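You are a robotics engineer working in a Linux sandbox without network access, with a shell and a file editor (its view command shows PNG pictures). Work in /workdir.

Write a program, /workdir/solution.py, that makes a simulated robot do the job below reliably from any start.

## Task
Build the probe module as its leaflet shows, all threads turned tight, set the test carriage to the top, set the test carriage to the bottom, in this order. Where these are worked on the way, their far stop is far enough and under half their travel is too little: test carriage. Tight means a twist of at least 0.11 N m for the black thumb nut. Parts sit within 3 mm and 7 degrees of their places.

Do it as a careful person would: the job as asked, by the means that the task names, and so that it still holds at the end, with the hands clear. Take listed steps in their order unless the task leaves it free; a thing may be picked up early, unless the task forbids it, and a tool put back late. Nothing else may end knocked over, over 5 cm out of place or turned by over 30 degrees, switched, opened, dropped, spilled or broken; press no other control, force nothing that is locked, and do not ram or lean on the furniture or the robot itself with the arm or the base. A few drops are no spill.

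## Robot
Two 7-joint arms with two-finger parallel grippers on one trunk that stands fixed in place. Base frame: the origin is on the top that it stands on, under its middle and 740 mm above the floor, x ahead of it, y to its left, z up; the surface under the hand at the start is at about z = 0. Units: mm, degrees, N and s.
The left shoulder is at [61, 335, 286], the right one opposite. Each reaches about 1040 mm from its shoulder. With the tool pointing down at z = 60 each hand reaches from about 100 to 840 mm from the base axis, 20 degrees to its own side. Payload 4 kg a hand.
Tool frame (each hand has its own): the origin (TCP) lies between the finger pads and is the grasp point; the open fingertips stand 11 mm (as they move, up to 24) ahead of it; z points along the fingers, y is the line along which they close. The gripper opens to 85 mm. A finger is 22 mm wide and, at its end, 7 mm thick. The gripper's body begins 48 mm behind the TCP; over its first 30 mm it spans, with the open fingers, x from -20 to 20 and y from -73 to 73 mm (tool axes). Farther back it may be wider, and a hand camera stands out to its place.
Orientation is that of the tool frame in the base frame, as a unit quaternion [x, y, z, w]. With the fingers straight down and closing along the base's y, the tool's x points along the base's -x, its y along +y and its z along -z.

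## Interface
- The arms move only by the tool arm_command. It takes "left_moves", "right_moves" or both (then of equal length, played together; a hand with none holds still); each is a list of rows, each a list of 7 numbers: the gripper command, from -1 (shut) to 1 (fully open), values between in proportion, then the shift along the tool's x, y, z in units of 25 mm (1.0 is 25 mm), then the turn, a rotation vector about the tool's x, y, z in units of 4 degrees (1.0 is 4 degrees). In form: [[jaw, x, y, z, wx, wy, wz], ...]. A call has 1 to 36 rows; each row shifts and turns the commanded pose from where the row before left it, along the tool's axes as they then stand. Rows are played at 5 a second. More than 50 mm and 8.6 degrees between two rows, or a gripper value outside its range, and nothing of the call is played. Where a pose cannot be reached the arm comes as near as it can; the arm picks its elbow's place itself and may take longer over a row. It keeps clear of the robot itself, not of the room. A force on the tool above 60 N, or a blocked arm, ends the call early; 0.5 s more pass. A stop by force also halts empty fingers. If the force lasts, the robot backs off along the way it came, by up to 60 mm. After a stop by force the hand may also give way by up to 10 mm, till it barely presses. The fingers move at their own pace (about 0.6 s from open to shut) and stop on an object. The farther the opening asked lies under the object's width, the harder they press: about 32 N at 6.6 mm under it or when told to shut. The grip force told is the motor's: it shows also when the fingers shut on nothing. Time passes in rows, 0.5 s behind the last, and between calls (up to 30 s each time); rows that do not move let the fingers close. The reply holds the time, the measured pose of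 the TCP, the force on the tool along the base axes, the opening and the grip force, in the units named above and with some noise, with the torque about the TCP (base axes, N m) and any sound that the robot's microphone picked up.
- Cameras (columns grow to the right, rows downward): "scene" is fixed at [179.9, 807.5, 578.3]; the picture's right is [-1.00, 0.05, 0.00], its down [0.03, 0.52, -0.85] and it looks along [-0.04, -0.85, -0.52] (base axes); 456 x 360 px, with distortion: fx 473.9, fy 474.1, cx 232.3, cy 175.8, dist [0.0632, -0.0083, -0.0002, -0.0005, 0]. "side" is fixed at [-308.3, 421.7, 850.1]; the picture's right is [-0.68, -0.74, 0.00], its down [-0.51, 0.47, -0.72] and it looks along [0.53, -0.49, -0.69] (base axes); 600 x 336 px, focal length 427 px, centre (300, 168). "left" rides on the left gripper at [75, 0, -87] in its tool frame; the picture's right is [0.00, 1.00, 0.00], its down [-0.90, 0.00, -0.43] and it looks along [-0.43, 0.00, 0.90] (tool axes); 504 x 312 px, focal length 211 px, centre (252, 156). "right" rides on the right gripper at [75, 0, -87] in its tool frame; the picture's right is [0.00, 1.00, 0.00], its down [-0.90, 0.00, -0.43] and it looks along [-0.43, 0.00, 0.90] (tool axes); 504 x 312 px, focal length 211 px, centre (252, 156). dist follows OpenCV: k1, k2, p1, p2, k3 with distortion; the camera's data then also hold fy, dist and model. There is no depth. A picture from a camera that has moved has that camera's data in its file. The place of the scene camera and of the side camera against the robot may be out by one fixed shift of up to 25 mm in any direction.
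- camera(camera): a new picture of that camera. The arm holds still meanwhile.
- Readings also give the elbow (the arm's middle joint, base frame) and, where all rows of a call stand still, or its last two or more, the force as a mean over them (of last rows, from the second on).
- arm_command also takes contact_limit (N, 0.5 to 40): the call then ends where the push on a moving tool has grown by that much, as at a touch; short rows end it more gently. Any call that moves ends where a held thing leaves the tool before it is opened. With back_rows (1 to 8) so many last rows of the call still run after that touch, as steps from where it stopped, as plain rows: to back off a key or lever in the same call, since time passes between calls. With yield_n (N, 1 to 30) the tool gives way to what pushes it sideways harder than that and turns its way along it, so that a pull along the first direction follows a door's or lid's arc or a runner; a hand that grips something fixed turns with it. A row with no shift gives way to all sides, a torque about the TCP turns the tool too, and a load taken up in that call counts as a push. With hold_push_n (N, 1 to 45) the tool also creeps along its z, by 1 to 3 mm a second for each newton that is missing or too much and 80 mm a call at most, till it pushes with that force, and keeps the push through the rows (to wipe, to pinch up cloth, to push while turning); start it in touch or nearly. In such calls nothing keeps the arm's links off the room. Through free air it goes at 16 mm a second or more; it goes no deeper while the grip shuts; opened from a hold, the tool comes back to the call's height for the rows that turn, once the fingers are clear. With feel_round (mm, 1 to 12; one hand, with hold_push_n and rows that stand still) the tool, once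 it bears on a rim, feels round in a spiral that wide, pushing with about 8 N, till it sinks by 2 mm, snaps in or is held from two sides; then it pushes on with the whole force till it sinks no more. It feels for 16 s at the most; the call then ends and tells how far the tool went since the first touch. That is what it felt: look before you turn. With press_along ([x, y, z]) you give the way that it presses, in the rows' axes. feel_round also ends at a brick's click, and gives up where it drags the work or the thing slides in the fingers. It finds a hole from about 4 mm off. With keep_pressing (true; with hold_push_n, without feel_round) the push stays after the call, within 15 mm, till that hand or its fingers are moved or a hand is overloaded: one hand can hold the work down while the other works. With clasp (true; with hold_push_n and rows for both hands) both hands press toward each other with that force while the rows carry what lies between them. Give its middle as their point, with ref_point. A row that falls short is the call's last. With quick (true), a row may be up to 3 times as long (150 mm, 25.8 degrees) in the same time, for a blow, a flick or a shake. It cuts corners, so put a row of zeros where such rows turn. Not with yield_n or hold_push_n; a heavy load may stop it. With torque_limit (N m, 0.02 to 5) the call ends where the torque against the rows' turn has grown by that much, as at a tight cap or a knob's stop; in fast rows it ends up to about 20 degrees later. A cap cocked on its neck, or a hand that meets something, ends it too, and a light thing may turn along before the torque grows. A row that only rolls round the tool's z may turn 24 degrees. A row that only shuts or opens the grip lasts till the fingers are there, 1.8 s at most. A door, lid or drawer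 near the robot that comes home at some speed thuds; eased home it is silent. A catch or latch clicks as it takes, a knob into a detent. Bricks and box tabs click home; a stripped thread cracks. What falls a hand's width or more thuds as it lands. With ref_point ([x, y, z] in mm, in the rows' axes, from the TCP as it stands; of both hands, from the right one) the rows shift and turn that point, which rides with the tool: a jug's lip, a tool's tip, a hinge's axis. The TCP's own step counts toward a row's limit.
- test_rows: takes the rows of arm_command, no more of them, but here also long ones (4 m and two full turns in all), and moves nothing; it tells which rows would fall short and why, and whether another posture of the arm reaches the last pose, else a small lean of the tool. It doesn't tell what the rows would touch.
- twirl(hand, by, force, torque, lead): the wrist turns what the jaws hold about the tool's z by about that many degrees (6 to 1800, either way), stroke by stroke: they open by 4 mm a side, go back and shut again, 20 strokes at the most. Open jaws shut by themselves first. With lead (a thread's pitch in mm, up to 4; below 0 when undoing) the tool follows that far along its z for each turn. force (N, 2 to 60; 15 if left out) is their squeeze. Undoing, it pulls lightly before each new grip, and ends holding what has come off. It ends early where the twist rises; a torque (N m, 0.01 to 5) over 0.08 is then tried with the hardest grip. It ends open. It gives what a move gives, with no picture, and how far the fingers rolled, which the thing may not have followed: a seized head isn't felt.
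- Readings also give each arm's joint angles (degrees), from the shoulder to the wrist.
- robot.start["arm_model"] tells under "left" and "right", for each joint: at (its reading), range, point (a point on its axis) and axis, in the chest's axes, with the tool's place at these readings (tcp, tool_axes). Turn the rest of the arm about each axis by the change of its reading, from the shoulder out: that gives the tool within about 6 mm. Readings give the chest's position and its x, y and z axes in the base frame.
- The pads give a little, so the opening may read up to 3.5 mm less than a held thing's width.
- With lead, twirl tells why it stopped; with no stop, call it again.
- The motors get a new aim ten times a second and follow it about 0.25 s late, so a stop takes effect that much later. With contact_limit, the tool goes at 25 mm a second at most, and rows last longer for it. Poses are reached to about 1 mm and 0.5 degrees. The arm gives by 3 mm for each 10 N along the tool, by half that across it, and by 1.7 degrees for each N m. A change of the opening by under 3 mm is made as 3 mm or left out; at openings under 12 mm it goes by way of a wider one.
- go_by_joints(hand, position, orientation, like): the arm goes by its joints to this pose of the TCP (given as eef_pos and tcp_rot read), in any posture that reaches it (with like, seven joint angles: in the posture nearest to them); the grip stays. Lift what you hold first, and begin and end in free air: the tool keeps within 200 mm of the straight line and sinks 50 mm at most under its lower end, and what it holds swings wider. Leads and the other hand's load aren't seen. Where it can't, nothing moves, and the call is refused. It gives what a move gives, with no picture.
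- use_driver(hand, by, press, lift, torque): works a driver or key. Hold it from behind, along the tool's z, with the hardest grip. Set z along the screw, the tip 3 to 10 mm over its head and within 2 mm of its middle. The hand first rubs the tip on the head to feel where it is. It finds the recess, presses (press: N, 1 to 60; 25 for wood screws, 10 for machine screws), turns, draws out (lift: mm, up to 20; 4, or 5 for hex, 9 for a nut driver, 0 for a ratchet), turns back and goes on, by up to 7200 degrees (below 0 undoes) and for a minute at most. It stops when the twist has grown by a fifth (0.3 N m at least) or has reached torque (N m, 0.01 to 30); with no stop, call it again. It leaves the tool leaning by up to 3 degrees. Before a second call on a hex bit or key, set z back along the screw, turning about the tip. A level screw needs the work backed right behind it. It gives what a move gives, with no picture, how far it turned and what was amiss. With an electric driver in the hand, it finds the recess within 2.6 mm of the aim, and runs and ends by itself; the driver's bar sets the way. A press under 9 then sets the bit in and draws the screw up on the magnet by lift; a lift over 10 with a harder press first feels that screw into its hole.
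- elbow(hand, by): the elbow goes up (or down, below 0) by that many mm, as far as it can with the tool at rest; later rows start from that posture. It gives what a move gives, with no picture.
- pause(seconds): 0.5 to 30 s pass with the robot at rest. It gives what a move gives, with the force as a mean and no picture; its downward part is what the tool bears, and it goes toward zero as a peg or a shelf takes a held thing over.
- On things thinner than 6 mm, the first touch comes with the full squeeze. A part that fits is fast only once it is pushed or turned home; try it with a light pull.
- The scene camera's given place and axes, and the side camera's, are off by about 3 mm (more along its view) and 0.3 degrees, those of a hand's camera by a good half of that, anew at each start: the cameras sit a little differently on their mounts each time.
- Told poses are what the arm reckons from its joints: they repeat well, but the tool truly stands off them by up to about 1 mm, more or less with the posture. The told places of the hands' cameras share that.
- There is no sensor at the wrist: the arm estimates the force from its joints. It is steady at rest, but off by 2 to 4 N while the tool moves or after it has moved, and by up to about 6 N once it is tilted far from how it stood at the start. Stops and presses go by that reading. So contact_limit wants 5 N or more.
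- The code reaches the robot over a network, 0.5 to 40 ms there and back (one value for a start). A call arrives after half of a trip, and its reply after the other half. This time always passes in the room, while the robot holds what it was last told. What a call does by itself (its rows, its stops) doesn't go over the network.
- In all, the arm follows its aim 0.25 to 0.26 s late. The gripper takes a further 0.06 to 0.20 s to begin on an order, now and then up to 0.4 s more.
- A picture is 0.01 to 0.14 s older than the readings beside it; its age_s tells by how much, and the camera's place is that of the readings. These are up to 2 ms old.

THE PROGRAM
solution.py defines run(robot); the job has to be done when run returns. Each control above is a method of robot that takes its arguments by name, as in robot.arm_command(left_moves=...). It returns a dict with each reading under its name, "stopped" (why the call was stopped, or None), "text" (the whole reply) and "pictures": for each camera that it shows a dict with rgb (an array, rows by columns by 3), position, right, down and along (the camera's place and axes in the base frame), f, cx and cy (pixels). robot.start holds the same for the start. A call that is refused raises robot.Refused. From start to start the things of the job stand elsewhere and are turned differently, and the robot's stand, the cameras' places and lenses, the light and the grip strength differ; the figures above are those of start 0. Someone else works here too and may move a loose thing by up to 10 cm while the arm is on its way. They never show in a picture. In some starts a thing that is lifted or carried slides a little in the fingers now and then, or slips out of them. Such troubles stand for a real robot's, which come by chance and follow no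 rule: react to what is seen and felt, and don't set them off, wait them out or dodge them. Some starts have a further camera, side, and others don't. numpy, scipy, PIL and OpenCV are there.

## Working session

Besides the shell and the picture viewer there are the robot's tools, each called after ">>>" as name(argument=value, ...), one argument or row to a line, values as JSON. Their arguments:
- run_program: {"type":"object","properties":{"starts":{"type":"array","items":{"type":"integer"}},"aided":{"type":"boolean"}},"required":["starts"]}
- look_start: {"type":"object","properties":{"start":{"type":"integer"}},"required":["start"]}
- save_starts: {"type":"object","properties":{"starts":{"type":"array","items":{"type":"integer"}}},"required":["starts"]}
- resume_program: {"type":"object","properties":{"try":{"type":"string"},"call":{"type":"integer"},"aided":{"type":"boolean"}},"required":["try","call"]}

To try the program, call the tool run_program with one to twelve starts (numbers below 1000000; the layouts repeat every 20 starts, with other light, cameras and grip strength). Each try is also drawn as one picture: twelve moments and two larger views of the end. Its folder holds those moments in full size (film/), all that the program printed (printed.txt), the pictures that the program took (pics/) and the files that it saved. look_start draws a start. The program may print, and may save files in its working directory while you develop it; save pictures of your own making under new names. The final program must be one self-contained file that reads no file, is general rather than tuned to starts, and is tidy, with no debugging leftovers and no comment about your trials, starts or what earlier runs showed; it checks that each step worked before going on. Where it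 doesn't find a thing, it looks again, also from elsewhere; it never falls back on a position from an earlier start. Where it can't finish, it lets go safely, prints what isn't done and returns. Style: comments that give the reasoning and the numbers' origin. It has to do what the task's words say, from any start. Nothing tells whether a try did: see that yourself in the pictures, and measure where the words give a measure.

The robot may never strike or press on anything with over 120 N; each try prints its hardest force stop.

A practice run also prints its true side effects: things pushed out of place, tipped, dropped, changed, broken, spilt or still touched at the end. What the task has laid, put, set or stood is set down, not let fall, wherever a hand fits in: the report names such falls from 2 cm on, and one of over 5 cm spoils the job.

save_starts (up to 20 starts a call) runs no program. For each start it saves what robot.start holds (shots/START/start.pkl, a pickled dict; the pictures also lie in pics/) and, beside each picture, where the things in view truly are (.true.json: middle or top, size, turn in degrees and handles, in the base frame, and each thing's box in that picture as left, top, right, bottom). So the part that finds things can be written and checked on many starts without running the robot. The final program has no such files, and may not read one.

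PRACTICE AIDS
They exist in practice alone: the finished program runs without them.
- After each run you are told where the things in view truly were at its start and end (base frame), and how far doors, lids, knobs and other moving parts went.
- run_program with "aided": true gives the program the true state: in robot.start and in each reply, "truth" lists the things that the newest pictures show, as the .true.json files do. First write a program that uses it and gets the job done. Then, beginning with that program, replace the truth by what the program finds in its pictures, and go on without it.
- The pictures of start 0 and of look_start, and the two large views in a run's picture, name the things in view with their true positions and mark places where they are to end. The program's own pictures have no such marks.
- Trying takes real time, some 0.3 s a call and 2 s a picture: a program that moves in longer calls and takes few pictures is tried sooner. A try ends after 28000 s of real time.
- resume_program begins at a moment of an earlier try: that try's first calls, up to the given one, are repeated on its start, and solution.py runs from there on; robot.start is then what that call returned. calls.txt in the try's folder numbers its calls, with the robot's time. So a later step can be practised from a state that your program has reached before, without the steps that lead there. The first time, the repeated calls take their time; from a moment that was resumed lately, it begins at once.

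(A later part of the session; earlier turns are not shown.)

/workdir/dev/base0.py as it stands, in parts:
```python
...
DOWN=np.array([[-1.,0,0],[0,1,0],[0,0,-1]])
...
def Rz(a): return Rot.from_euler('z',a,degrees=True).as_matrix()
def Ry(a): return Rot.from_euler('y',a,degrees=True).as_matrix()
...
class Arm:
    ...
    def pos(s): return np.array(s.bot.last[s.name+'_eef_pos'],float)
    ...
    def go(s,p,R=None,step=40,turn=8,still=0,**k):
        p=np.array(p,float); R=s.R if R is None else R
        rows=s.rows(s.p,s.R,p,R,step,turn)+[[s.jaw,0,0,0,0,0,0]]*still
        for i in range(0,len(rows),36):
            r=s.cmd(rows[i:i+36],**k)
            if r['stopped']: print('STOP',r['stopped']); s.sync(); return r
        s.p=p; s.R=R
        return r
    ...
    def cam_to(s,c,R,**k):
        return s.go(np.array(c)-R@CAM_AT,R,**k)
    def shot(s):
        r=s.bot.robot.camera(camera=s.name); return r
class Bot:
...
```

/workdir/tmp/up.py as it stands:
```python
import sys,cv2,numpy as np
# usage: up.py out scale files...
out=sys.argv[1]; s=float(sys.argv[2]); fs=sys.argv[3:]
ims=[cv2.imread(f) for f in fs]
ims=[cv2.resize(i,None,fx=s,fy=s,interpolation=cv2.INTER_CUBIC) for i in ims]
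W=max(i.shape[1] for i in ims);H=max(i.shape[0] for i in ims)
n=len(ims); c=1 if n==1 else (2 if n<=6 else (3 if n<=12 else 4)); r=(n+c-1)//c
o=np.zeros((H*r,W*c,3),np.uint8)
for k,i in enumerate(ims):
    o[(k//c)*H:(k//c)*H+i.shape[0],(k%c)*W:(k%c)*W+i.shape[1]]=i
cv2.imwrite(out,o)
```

View /workdir/tmp/a.png

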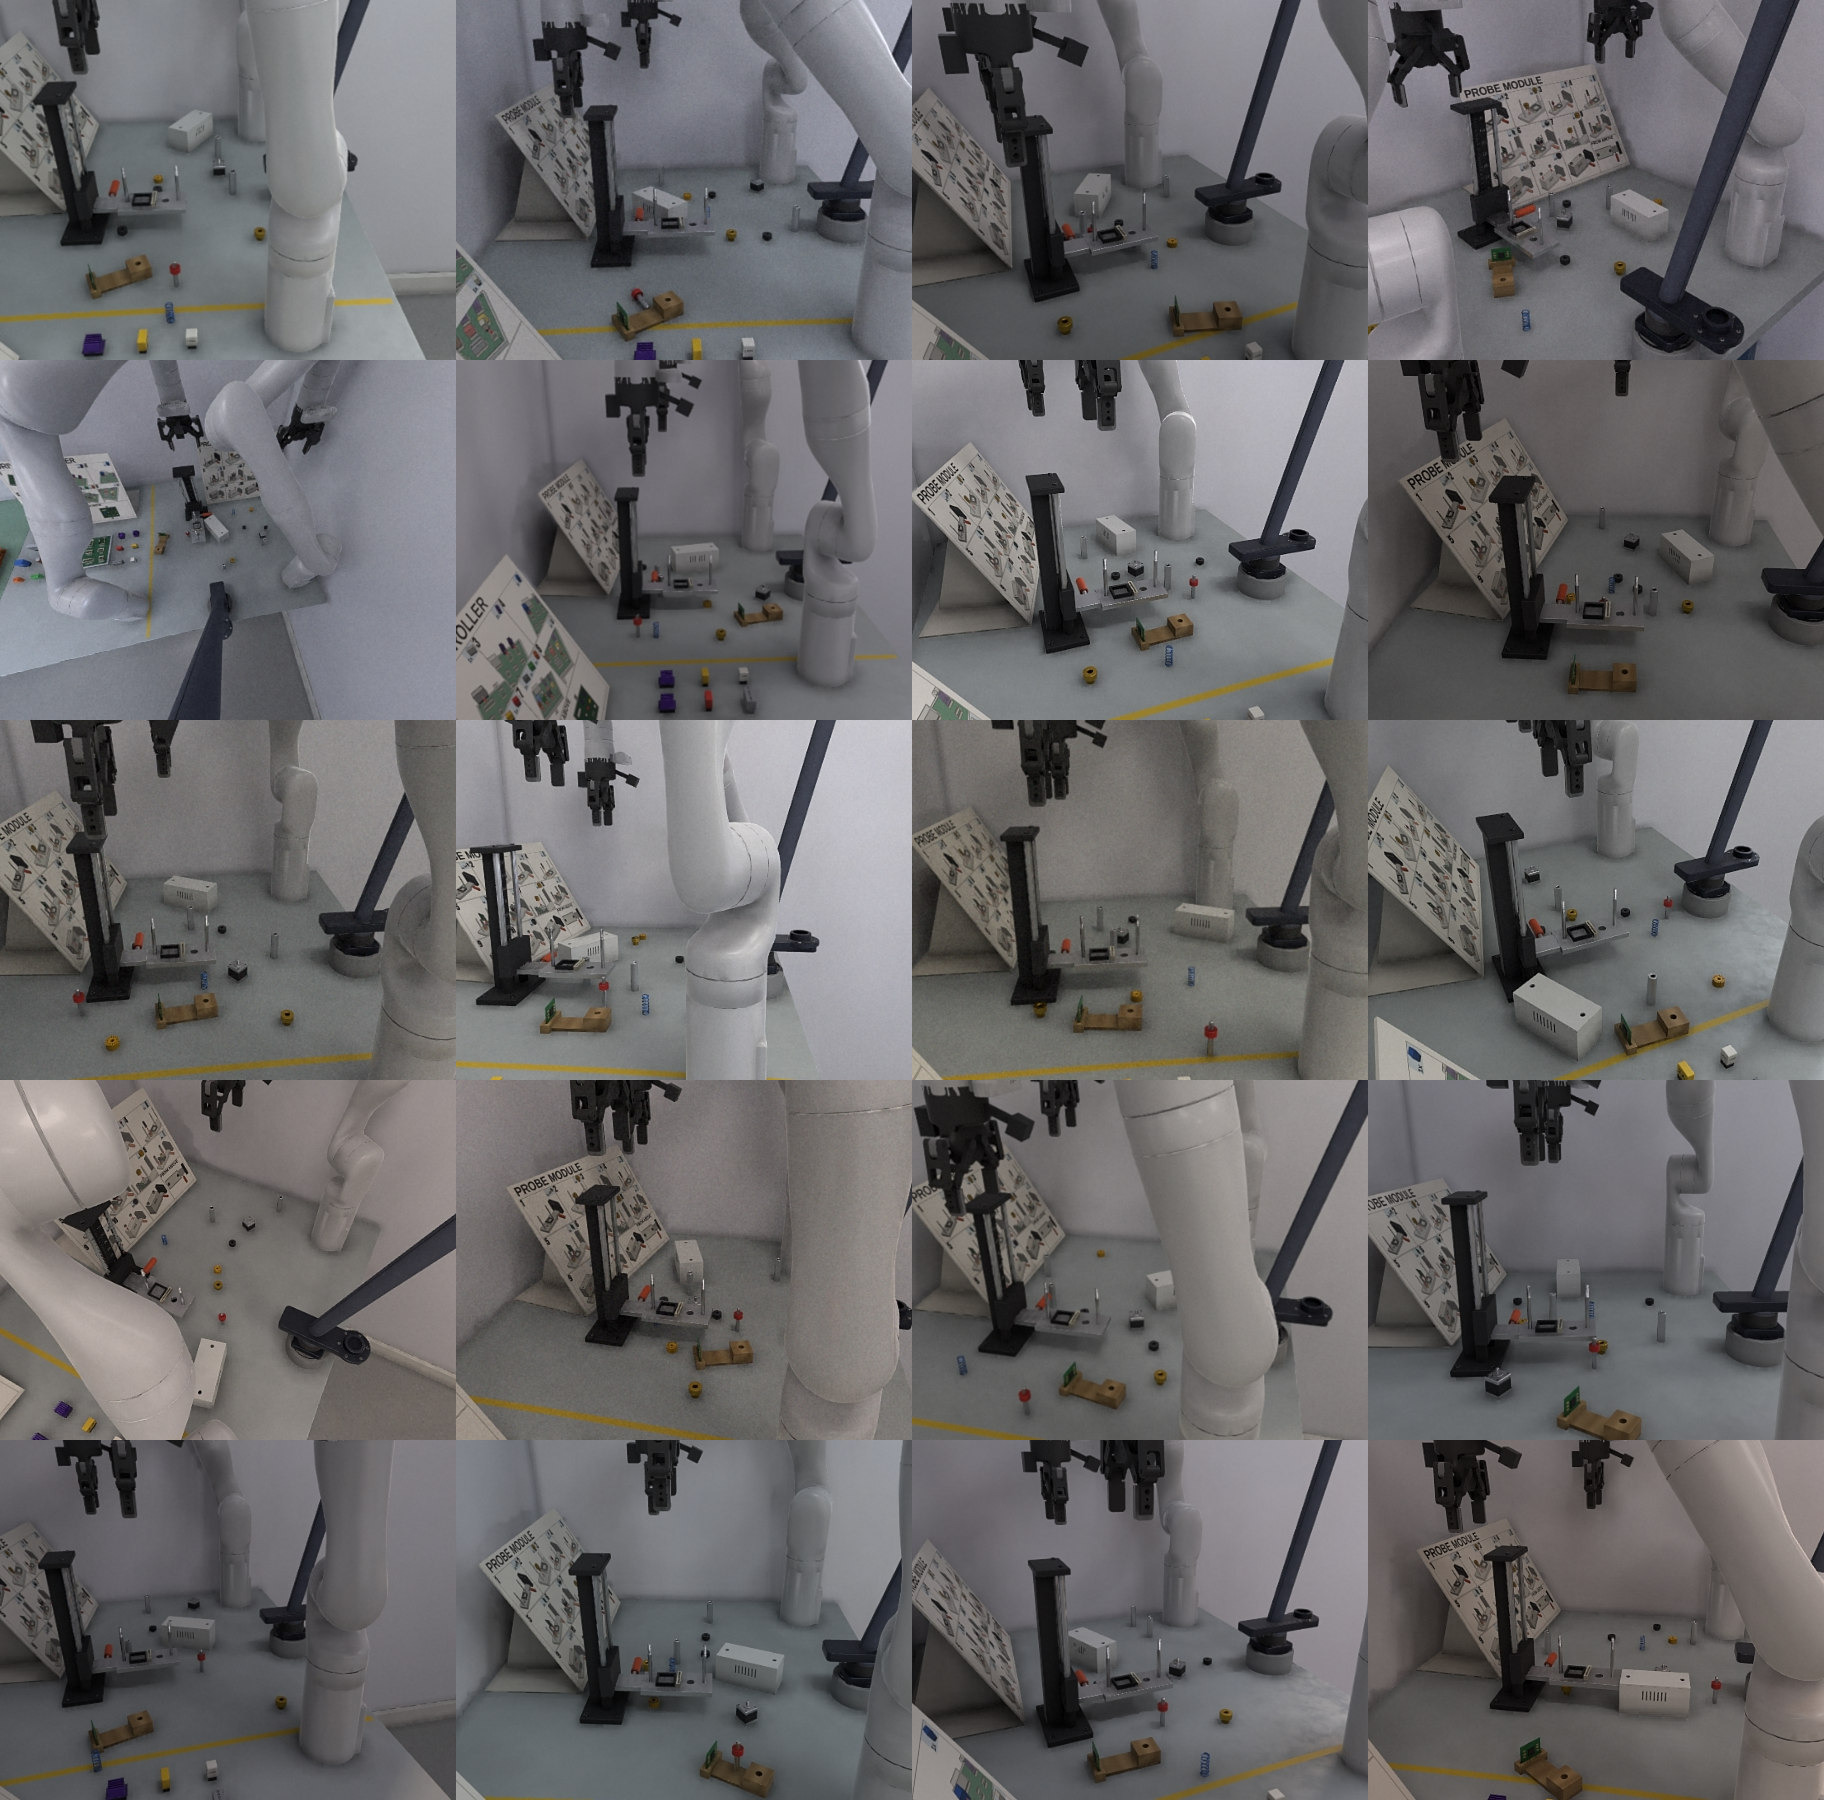

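View /workdir/tmp/b.png

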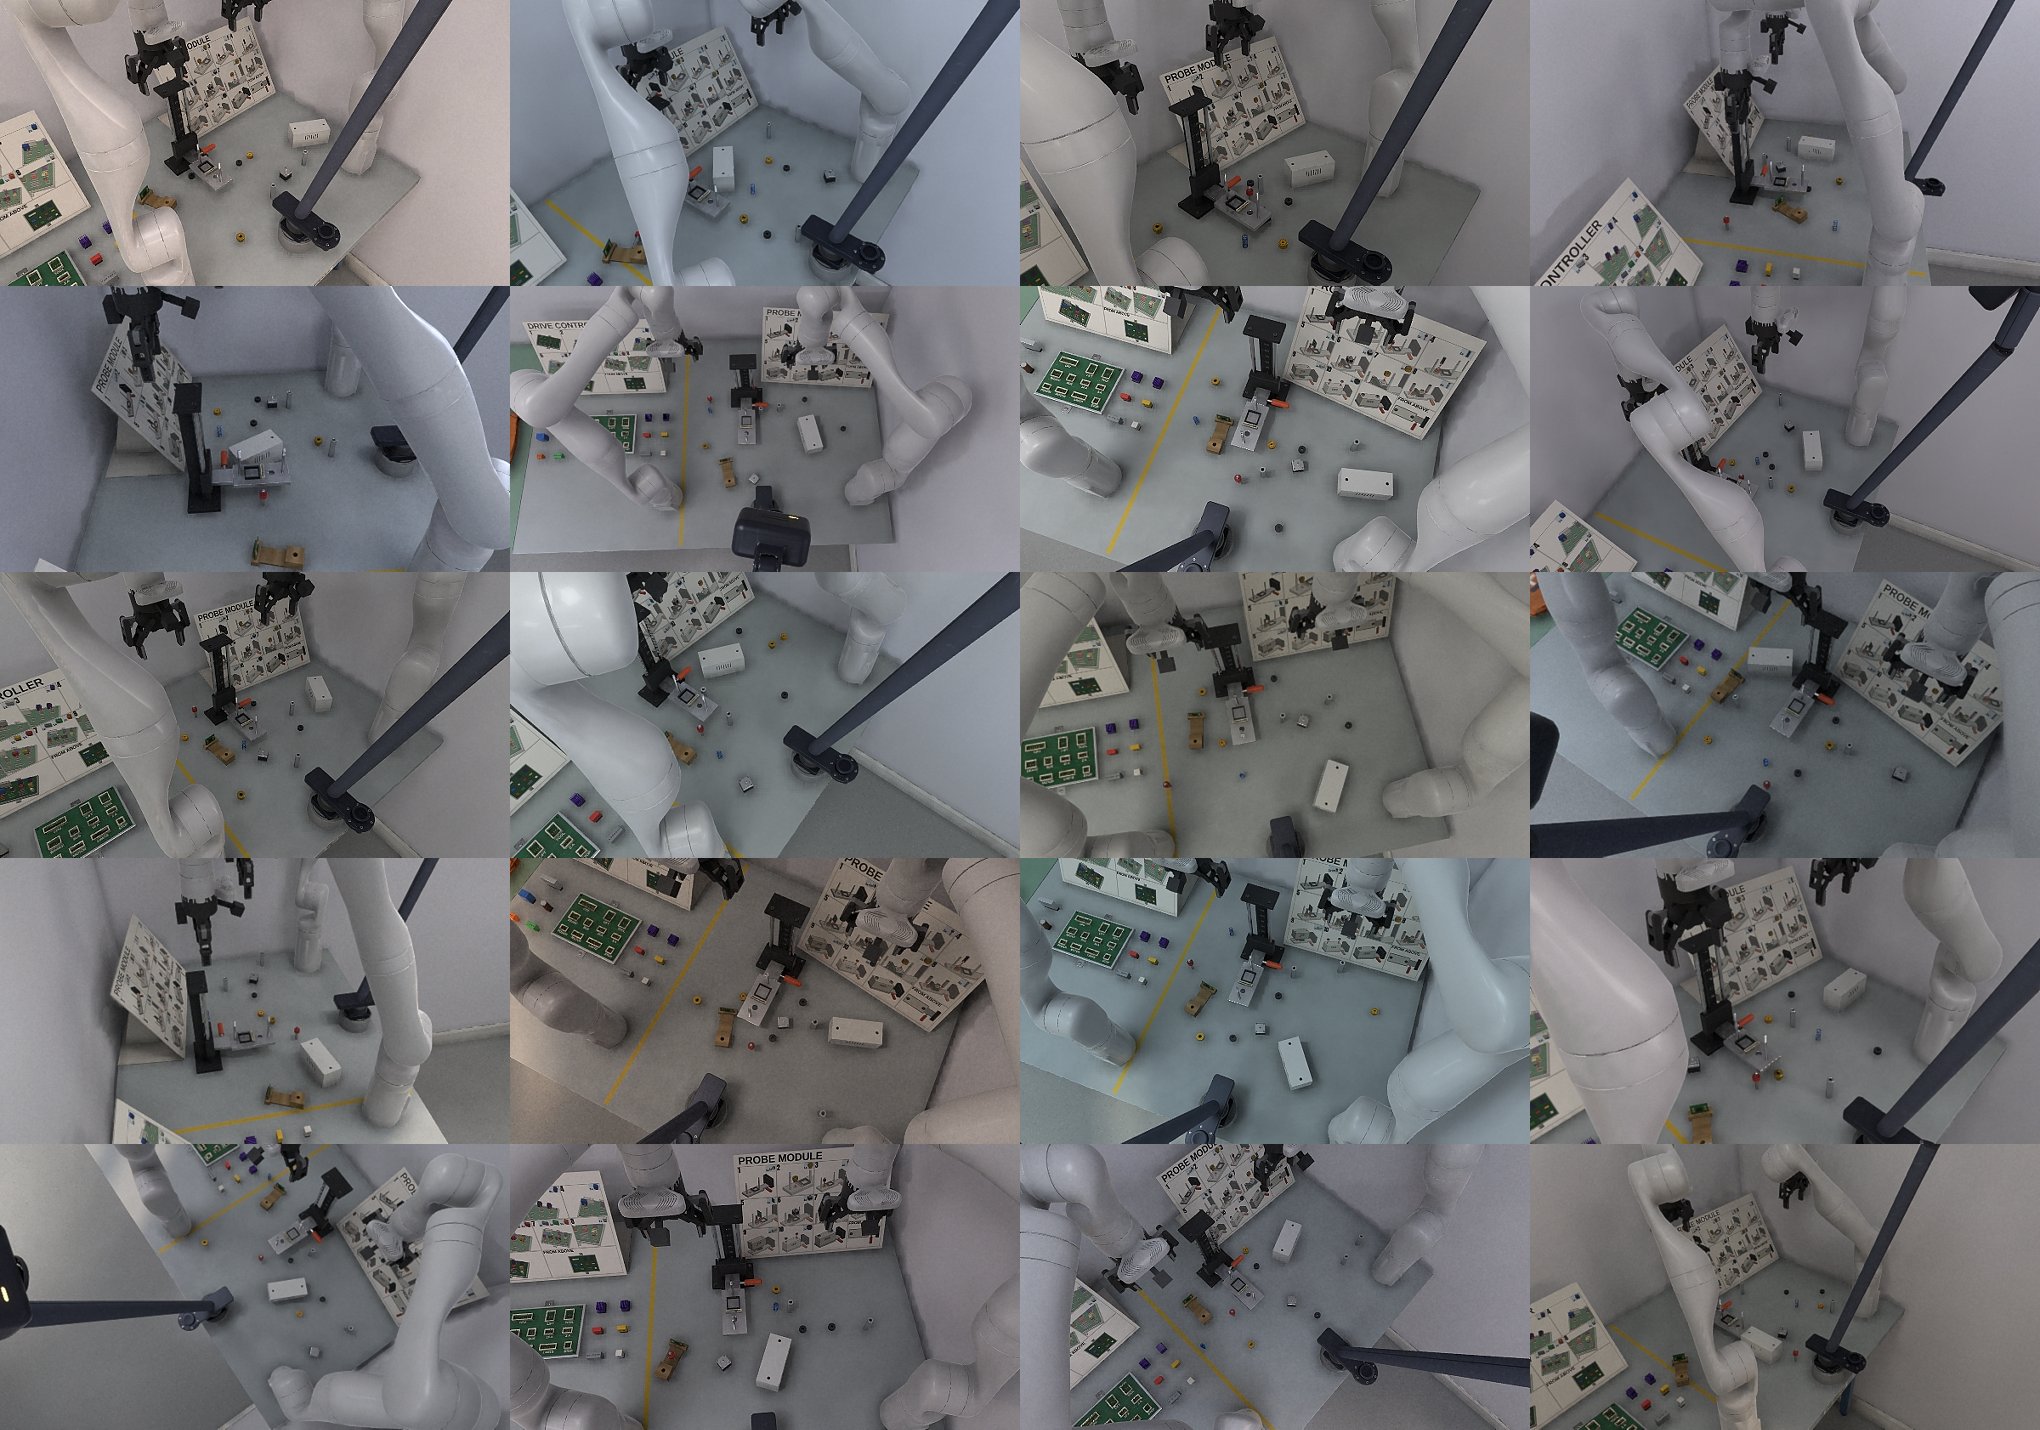

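```bash
cd /workdir; cat > dev/e2.py <<'E'
def look(a,t,yaw,elev,d,via=None):
    # camera looks at t from distance d; elev 90 = straight down; yaw 0 = looks toward +x
    R=Rz(yaw)@Ry(elev-64.5)@DOWN
    al=R@np.array([-0.4305,0,0.9026])
    c=np.array(t,float)-al*d
    r=a.cam_to(c,R,still=2)
    print(a.name,'tcp',a.pos(),'err',(a.pos()-a.p).round(1),'elbow',r[a.name+'_elbow'],r[a.name+'_joint angles'])
    return a.shot()
def run(robot):
    b=Bot(robot); a=b.L; r=b.R
    a.go([300,112,360])
    look(a,[300,53,56],0,90,220)
    look(a,[280,53,56],0,70,170)
    look(a,[300,53,56],-45,70,180)
    look(a,[300,53,56],-90,90,170)
    look(a,[300,53,56],-90,64,170)
    look(a,[300,53,70],-90,40,170)
    look(a,[330,53,140],-90,30,270)
    a.go(a.p+[0,0,100])
    look(a,[370,225,20],-20,80,250)
    look(a,[370,225,20],23,60,140)
    look(a,[341,212,20],-67,60,150)
    look(a,[341,212,20],-67,90,150)
    look(a,[244,260,20],-67,70,160)
    look(a,[244,260,20],0,50,150)
    a.go(a.p+[0,0,100])
    look(a,[110,116,10],-60,80,220)
    look(a,[110,116,10],-60,70,130)
    a.go(a.p+[0,0,150]);a.go([300,250,330],DOWN)
    r.go([330,-196,388])
    look(r,[300,-80,10],0,90,200)
    look(r,[300,-80,10],0,90,135)
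    look(r,[300,-80,10],0,60,135)
    look(r,[300,-80,10],0,80,250)
    look(r,[170,-124,20],60,80,250)
    look(r,[163,-124,20],90,90,160)
    look(r,[163,-124,20],90,60,160)
    look(r,[230,-303,30],59,80,200)
    look(r,[230,-303,30],59,60,180)
    r.go(r.p+[0,0,100])
    look(r,[300,53,70],90,64,200)
    look(r,[330,53,70],90,40,200)
    look(r,[330,53,140],90,30,270)
E
cat dev/base0.py dev/e2.py > solution.py
```

```text
(no output)
```

>>> run_program(
  starts=[0],
  aided=true,
)

```text
start 0: the program ran to its end; ended at 63 s after 61 calls; force stops 1, the hardest at 60 N; side effects: none; picture: runs/003_start0/film.png
truly, at the start (base frame, mm): brass guide bush middle [92.0, 116.0, 10.0], turned -79.0 degrees; red probe plunger middle [244.0, 233.0, 28.0], turned -174.0 degrees; blue coil spring middle [250.0, 306.0, 17.0], turned 58.0 degrees; green sensor board middle [382.0, 229.0, 20.0], turned -67.0 degrees; small square motor middle [163.0, -124.0, 21.0], turned 91.0 degrees; spacer tube middle [135.0, -43.0, 29.0], turned -44.0 degrees; spacer tube middle [163.0, -208.0, 29.0], turned 21.0 degrees; white module cover middle [230.0, -303.0, 30.0], turned 149.0 degrees; yellow encoder wheel middle [302.0, -105.0, 6.0], turned 110.0 degrees; black thumb nut middle [355.0, 86.0, 7.0], turned 80.0 degrees; black thumb nut middle [300.0, -56.0, 7.0], turned -7.0 degrees; test carriage middle [365.0, 53.0, 63.0], slid to 0.0 (shut 0.0, open 150.0); probe module leaflet middle [584.0, -199.0, 133.0], turned -89.0 degrees; wooden parts holder middle [341.0, 212.0, 12.0], turned -67.0 degrees; purple motor driver middle [355.0, 355.0, 13.0], turned -90.0 degrees; yellow fuse module middle [285.0, 355.0, 14.0], turned -90.0 degrees
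truly, at the end (base frame, mm): brass guide bush middle [92.0, 116.0, 10.0], turned -79.0 degrees; red probe plunger middle [244.0, 233.0, 28.0], turned -174.0 degrees; blue coil spring middle [250.0, 306.0, 17.0], turned 58.0 degrees; green sensor board middle [382.0, 229.0, 20.0], turned -67.0 degrees; small square motor middle [163.0, -124.0, 21.0], turned 91.0 degrees; spacer tube middle [135.0, -43.0, 29.0], turned -44.0 degrees; spacer tube middle [163.0, -208.0, 29.0], turned 21.0 degrees; white module cover middle [230.0, -303.0, 30.0], turned 149.0 degrees; yellow encoder wheel middle [302.0, -105.0, 6.0], turned 110.0 degrees; black thumb nut middle [355.0, 86.0, 7.0], turned 80.0 degrees; black thumb nut middle [300.0, -56.0, 7.0], turned -7.0 degrees; test carriage middle [365.0, 53.0, 70.0], slid to 6.9 (shut 0.0, open 150.0); wooden parts holder middle [341.0, 212.0, 12.0], turned -67.0 degrees; probe module leaflet middle [584.0, -199.0, 133.0], turned -89.0 degrees; yellow fuse module middle [285.0, 355.0, 14.0], turned -90.0 degrees; white safety link middle [215.0, 355.0, 14.0], turned -90.0 degrees
truly, parts that move: test carriage slides from 0 (shut) to 150 (open) mm: 0 at the start, 0 to 6.9 on the way, 6.9 at the end
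.    6.9] elbow [353.0, 482.0, 546.0] [-25.5, 52.6, -86.1, 144.9, 67.4, 60.9, 124.5]
left tcp [ 60.8 249.9 160.4] err [-54.6 143.3  37.6] elbow [330.1, 188.9, 575.9] [29.8, 47.2, -93.2, 138.2, 27.5, 73.1, 148.4]
left tcp [ 60.8 249.9 160.4] err [-60.1 152.8 122. ] elbow [330.0, 190.0, 575.9] [29.7, 47.2, -93.3, 138.2, 27.6, 73.1, 148.4]
right tcp [329.4 -80.8  99. ] err [-0.8 -0.8 -0.2] elbow [356.1, -294.0, 582.9] [8.3, 45.6, -37.8, 98.3, 10.7, 63.8, 132.1]
right tcp [329.6 -80.9  34.2] err [-0.6 -0.9  0. ] elbow [388.1, -279.1, 545.1] [10.0, 52.5, -35.1, 100.0, 14.4, 55.7, 131.3]
right tcp [313.5 -81.5  46. ] err [-0.6 -1.5 -0.1] elbow [248.1, -205.0, 641.0] [35.2, 32.7, -15.6, 125.8, 31.1, 22.5, 102.8]
right tcp [305.5 -80.5 151.9] err [-0.1 -0.5 -0.4] elbow [263.2, -287.0, 651.9] [13.8, 30.0, -33.0, 106.5, 5.6, 59.0, 131.8]
right tcp [ 172.8 -120.   162.9] err [-0.  -0.9  0.6] elbow [303.0, -301.0, 628.9] [9.3, 36.3, -75.3, 121.0, 30.6, 67.8, 137.5]
right tcp [162.8 -94.1  69.3] err [-0.2 -0.3  0.1] elbow [221.9, -120.9, 613.0] [53.6, 39.4, -29.0, 117.3, 25.9, 56.8, 169.0]
right tcp [ 162.8 -122.5   78.5] err [-0.2 -0.1  0.8] elbow [382.2, -297.0, 554.9] [7.9, 51.2, -85.6, 145.0, 72.4, 54.3, 123.0]
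STOP stopped in row 4 (right hand): the arm was blocked (upper arm on something outside); the commanded pose is now the measured one
right tcp [ 196.6 -204.2  100.8] err [0. 0. 0.] elbow [367.0, -401.1, 565.0] [-10.7, 49.4, -91.0, 142.8, 56.6, 62.1, 134.4]
STOP stopped in row 1 (right hand): the arm was blocked (upper arm on something outside); the commanded pose is now the measured one
right tcp [ 194.7 -204.7  101.3] err [0. 0. 0.] elbow [367.0, -401.1, 565.0] [-10.8, 49.4, -91.6, 143.3, 56.6, 62.0, 134.8]
STOP stopped in row 2 (right hand): the arm was blocked (forearm on something outside); the commanded pose is now the measured one
right tcp [253.1 -60.4 140.9] err [ -46.9 -101.5  -22.5] elbow [393.0, -319.9, 542.9] [3.7, 53.1, -87.6, 118.1, 55.4, 72.9, 150.1]
STOP stopped in row 3 (right hand): the arm was blocked (forearm on something outside); the commanded pose is now the measured one
right tcp [265.3 -66.4 133.5] err [0. 0. 0.] elbow [394.0, -386.0, 536.1] [-7.4, 54.3, -92.1, 126.9, 63.6, 62.7, 149.2]
STOP stopped in row 2 (right hand): the arm was blocked (forearm on something outside); the commanded pose is now the measured one
right tcp [268.3 -65.6 142.5] err [0. 0. 0.] elbow [392.0, -399.0, 535.9] [-9.6, 54.4, -94.2, 126.9, 63.3, 62.7, 151.3]
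```

```bash
cd /workdir; cat runs/003_start0/printed.txt | head -24; ls runs/003_start0/pics/*.png | wc -l; fs=$(ls runs/003_start0/pics/*.png | grep -v 000_); python3 tmp/up.py tmp/a.png 1 $(echo $fs | cut -d' ' -f1-16);  python3 tmp/up.py tmp/b.png 1 $(echo $fs | cut -d' ' -f17-); echo $fs | sed 's/runs.003_start0.pics.//g'
```

```text
STOP stopped in row 7 (left hand): the force on the tool passed its limit at 60 N (the readings are from after the stop); the commanded pose is now the measured one
left tcp [320.1  55.7 181.3] err [0. 0. 0.] elbow [271.1, 263.9, 644.0] [18.9, 32.0, -26.3, 95.7, -0.9, 70.4, 137.0]
left tcp [288.4  53.2 135.7] err [ 0.2  0.2 13.7] elbow [214.1, 250.9, 668.8] [29.1, 24.6, -24.0, 114.2, 8.2, 46.0, 122.8]
left tcp [303.5  50.2 145.2] err [ 0.1  0.6 13.8] elbow [239.9, 255.9, 659.0] [24.3, 28.0, -33.6, 109.2, 17.9, 53.2, 157.8]
STOP stopped in row 9 (left hand): the arm was blocked (hand on something outside); the commanded pose is now the measured one
left tcp [302.9  60.5 143.1] err [0. 0. 0.] elbow [327.9, 165.0, 566.2] [32.9, 48.9, -48.7, 92.2, 39.6, 90.5, 171.9]
left tcp [303.8  52.5 124.8] err [3.8 0.7 2.3] elbow [369.0, 331.2, 571.0] [1.7, 48.1, -75.8, 115.3, 54.3, 62.6, 167.7]
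left tcp [299.8  79.3 131.4] err [-0.2  0.4  0.2] elbow [359.0, 494.1, 532.9] [-26.8, 54.9, -89.3, 133.1, 68.7, 42.1, 166.9]
left tcp [332.  177.  244.4] err [ 2.   1.3 -1.4] elbow [367.0, 615.2, 327.0] [-40.6, 85.0, -135.0, 124.5, 58.8, 87.4, 175.2]
left tcp [377.3 222.9 161.4] err [ 2.  -0.2 -0.9] elbow [395.9, 503.0, 471.2] [-25.4, 64.7, -93.1, 103.9, 51.4, 94.9, 122.0]
left tcp [382.5 228.4  59.6] err [ 1.8 -1.1 -0.8] elbow [363.1, 489.9, 529.9] [-26.1, 55.3, -73.3, 127.2, 72.8, 59.4, 66.0]
left tcp [345.5 205.3  68.4] err [ 1.9 -0.6 -0.7] elbow [385.2, 527.1, 467.0] [-29.5, 65.4, -87.5, 131.4, 74.7, 68.0, 148.3]
STOP stopped in row 6 (left hand): the arm was blocked (hand on something outside); the commanded pose is now the measured one
left tcp [348.1 198.8  63.5] err [0. 0. 0.] elbow [438.1, 375.1, 466.0] [-5.3, 65.5, -73.5, 111.1, 60.0, 87.2, 152.3]
left tcp [248.1 249.2  77. ] err [-0.4 -0.1  0.4] elbow [375.8, 479.0, 521.0] [-23.3, 56.9, -88.2, 142.6, 65.3, 67.4, 134.9]
left tcp [248.  250.   76.4] err [  6.  -10.    6.9] elbow [353.0, 482.0, 546.0] [-25.5, 52.6, -86.1, 144.9, 67.4, 60.9, 124.5]
left tcp [ 60.8 249.9 160.4] err [-54.6 143.3  37.6] elbow [330.1, 188.9, 575.9] [29.8, 47.2, -93.2, 138.2, 27.5, 73.1, 148.4]
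left tcp [ 60.8 249.9 160.4] err [-60.1 152.8 122. ] elbow [330.0, 190.0, 575.9] [29.7, 47.2, -93.3, 138.2, 27.6, 73.1, 148.4]
right tcp [329.4 -80.8  99. ] err [-0.8 -0.8 -0.2] elbow [356.1, -294.0, 582.9] [8.3, 45.6, -37.8, 98.3, 10.7, 63.8, 132.1]
right tcp [329.6 -80.9  34.2] err [-0.6 -0.9  0. ] elbow [388.1, -279.1, 545.1] [10.0, 52.5, -35.1, 100.0, 14.4, 55.7, 131.3]
right tcp [313.5 -81.5  46. ] err [-0.6 -1.5 -0.1] elbow [248.1, -205.0, 641.0] [35.2, 32.7, -15.6, 125.8, 31.1, 22.5, 102.8]
right tcp [305.5 -80.5 151.9] err [-0.1 -0.5 -0.4] elbow [263.2, -287.0, 651.9] [13.8, 30.0, -33.0, 106.5, 5.6, 59.0, 131.8]
right tcp [ 172.8 -120.   162.9] err [-0.  -0.9  0.6] elbow [303.0, -301.0, 628.9] [9.3, 36.3, -75.3, 121.0, 30.6, 67.8, 137.5]
right tcp [162.8 -94.1  69.3] err [-0.2 -0.3  0.1] elbow [221.9, -120.9, 613.0] [53.6, 39.4, -29.0, 117.3, 25.9, 56.8, 169.0]
31
003_left.png 005_left.png 008_left.png 010_left.png 012_left.png 015_left.png 017_left.png 021_left.png 023_left.png 026_left.png 028_left.png 030_left.png 032_left.png 036_left.png 038_left.png 044_right.png 046_right.png 049_right.png 051_right.png 054_right.png 056_right.png 059_right.png 061_right.png 063_right.png 066_right.png 069_right.png 071_right.png
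```

View /workdir/tmp/a.png

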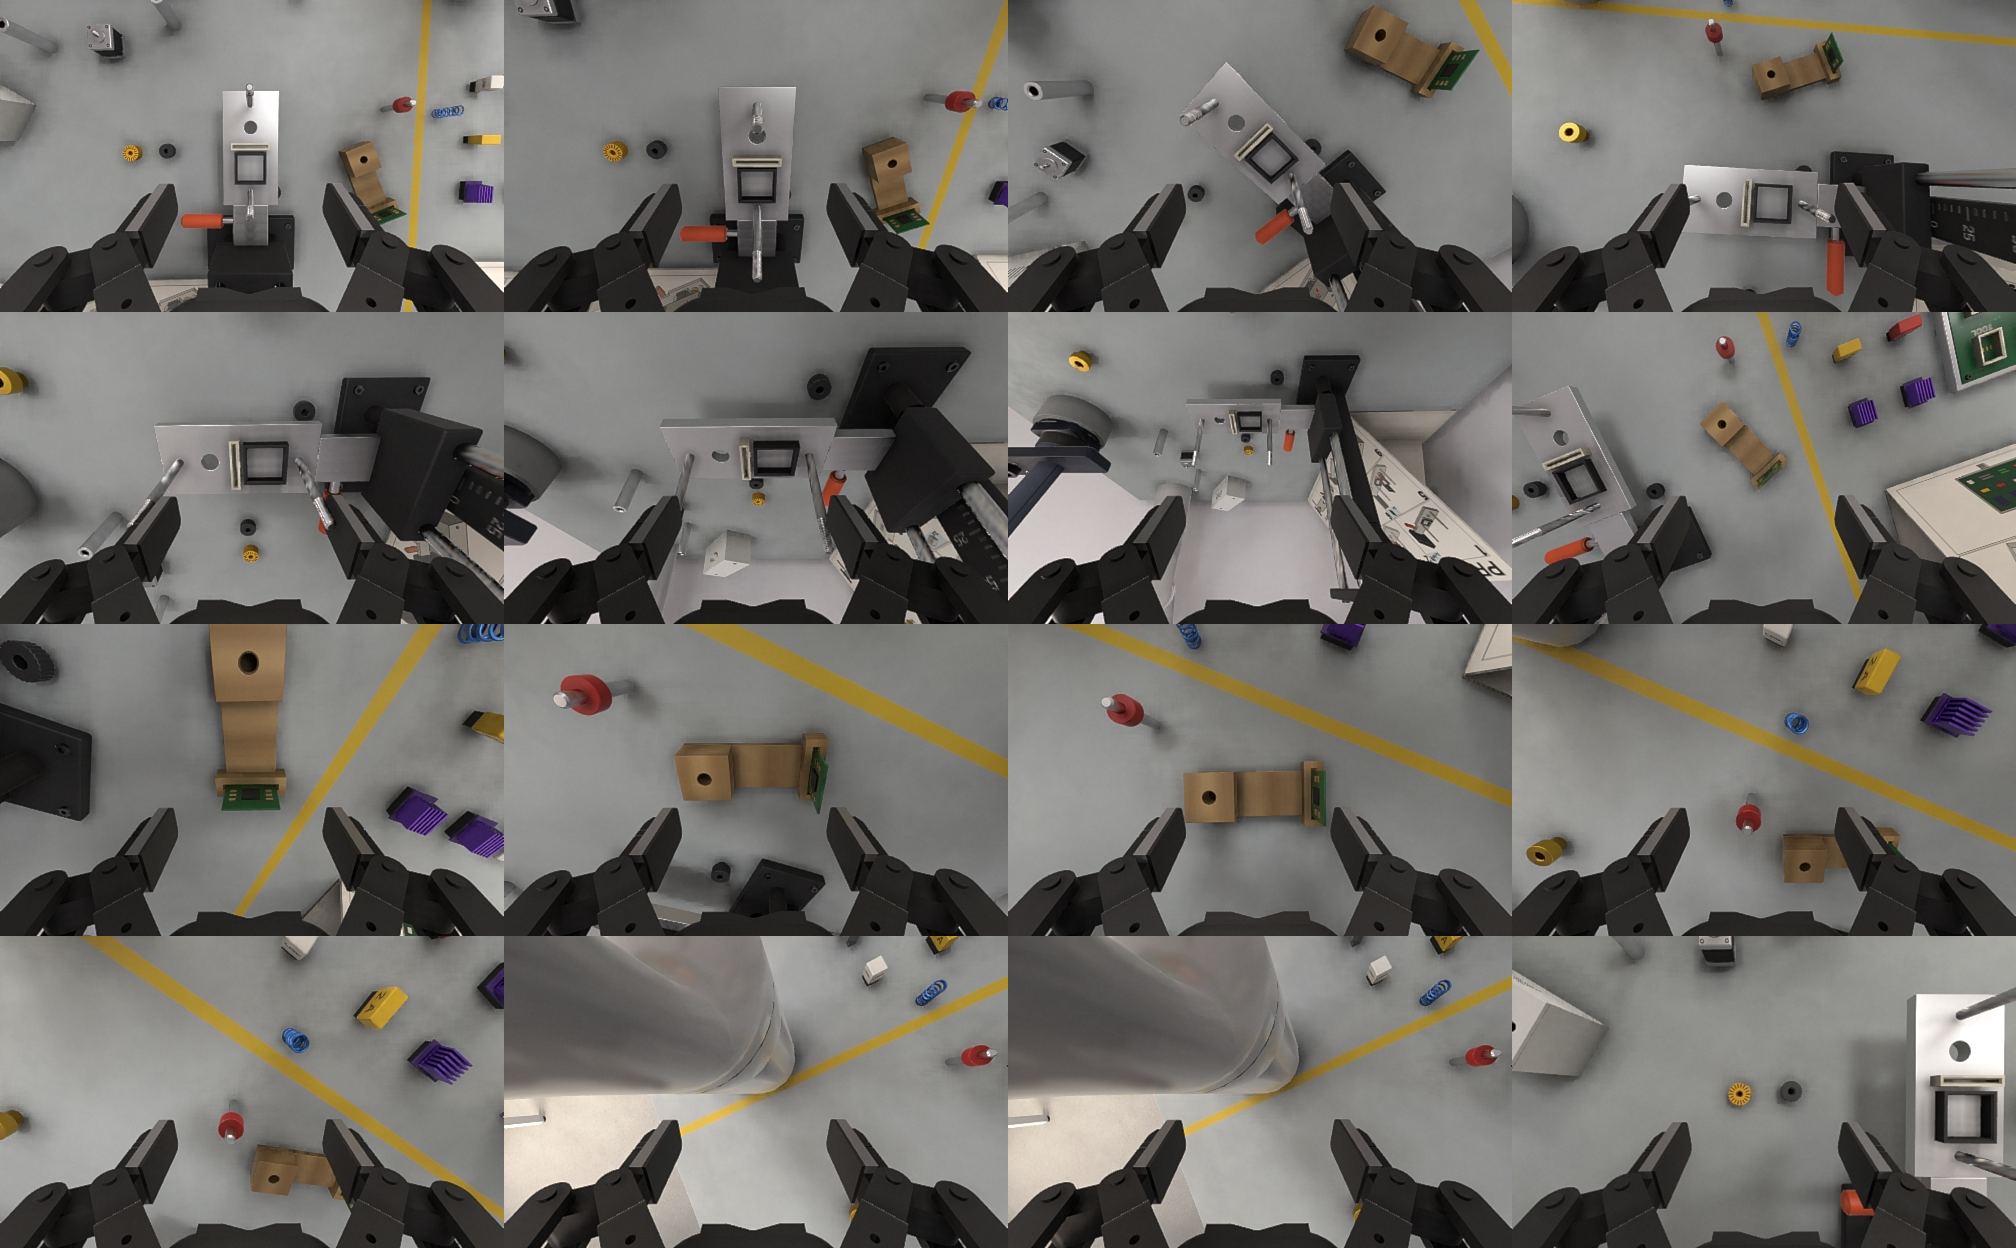

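View /workdir/tmp/b.png

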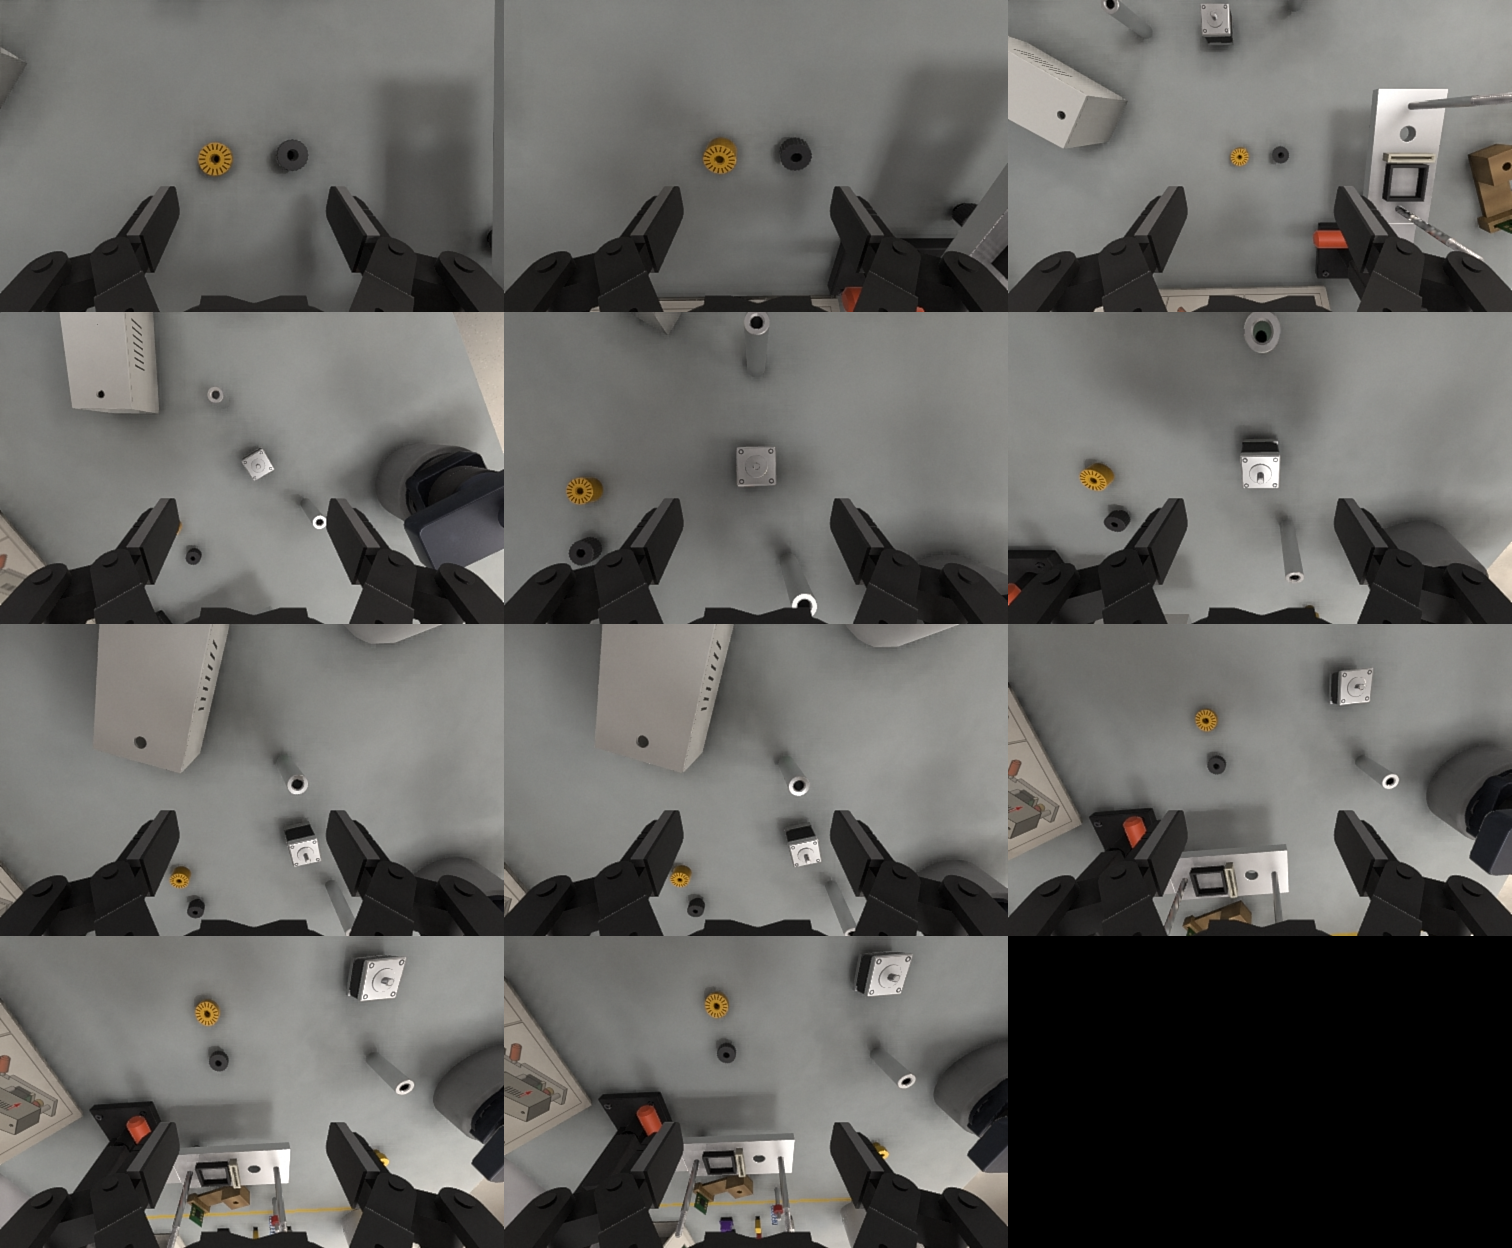

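```bash
cd /workdir; cat > tmp/crop.py <<'E'
import sys,cv2,numpy as np
# crop.py out scale cols file:x0,y0,x1,y1 ...
out=sys.argv[1]; s=float(sys.argv[2]); c=int(sys.argv[3]); ims=[]
for a in sys.argv[4:]:
    f,b=a.split(':'); x0,y0,x1,y1=map(int,b.split(','))
    i=cv2.imread(f)[y0:y1,x0:x1]; i=cv2.resize(i,None,fx=s,fy=s,interpolation=cv2.INTER_CUBIC)
    i=(255*(i/255.)**0.75).astype(np.uint8)
    for x in range((x0//10+1)*10,x1,10):
        cv2.line(i,(int((x-x0+.5)*s),0),(int((x-x0+.5)*s),6),(0,0,255),1)
        if x%20==0: cv2.putText(i,str(x),(int((x-x0+.5)*s)-12,18),0,0.4,(0,0,255))
    for y in range((y0//10+1)*10,y1,10):
        cv2.line(i,(0,int((y-y0+.5)*s)),(6,int((y-y0+.5)*s)),(0,0,255),1)
        if y%20==0: cv2.putText(i,str(y),(8,int((y-y0+.5)*s)+4),0,0.4,(0,0,255))
    ims.append(i)
W=max(i.shape[1] for i in ims);H=max(i.shape[0] for i in ims); r=(len(ims)+c-1)//c
o=np.zeros((H*r,W*c,3),np.uint8)
for k,i in enumerate(ims): o[(k//c)*H:(k//c)*H+i.shape[0],(k%c)*W:(k%c)*W+i.shape[1]]=i
cv2.imwrite(out,o)
E
P=runs/003_start0/pics; python3 tmp/crop.py tmp/c.png 4.5 2 $P/005_left.png:150,70,350,290 $P/012_left.png:140,60,360,240 $P/015_left.png:140,80,360,260 $P/010_left.png:150,130,370,300
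```

```text
(no output)
```

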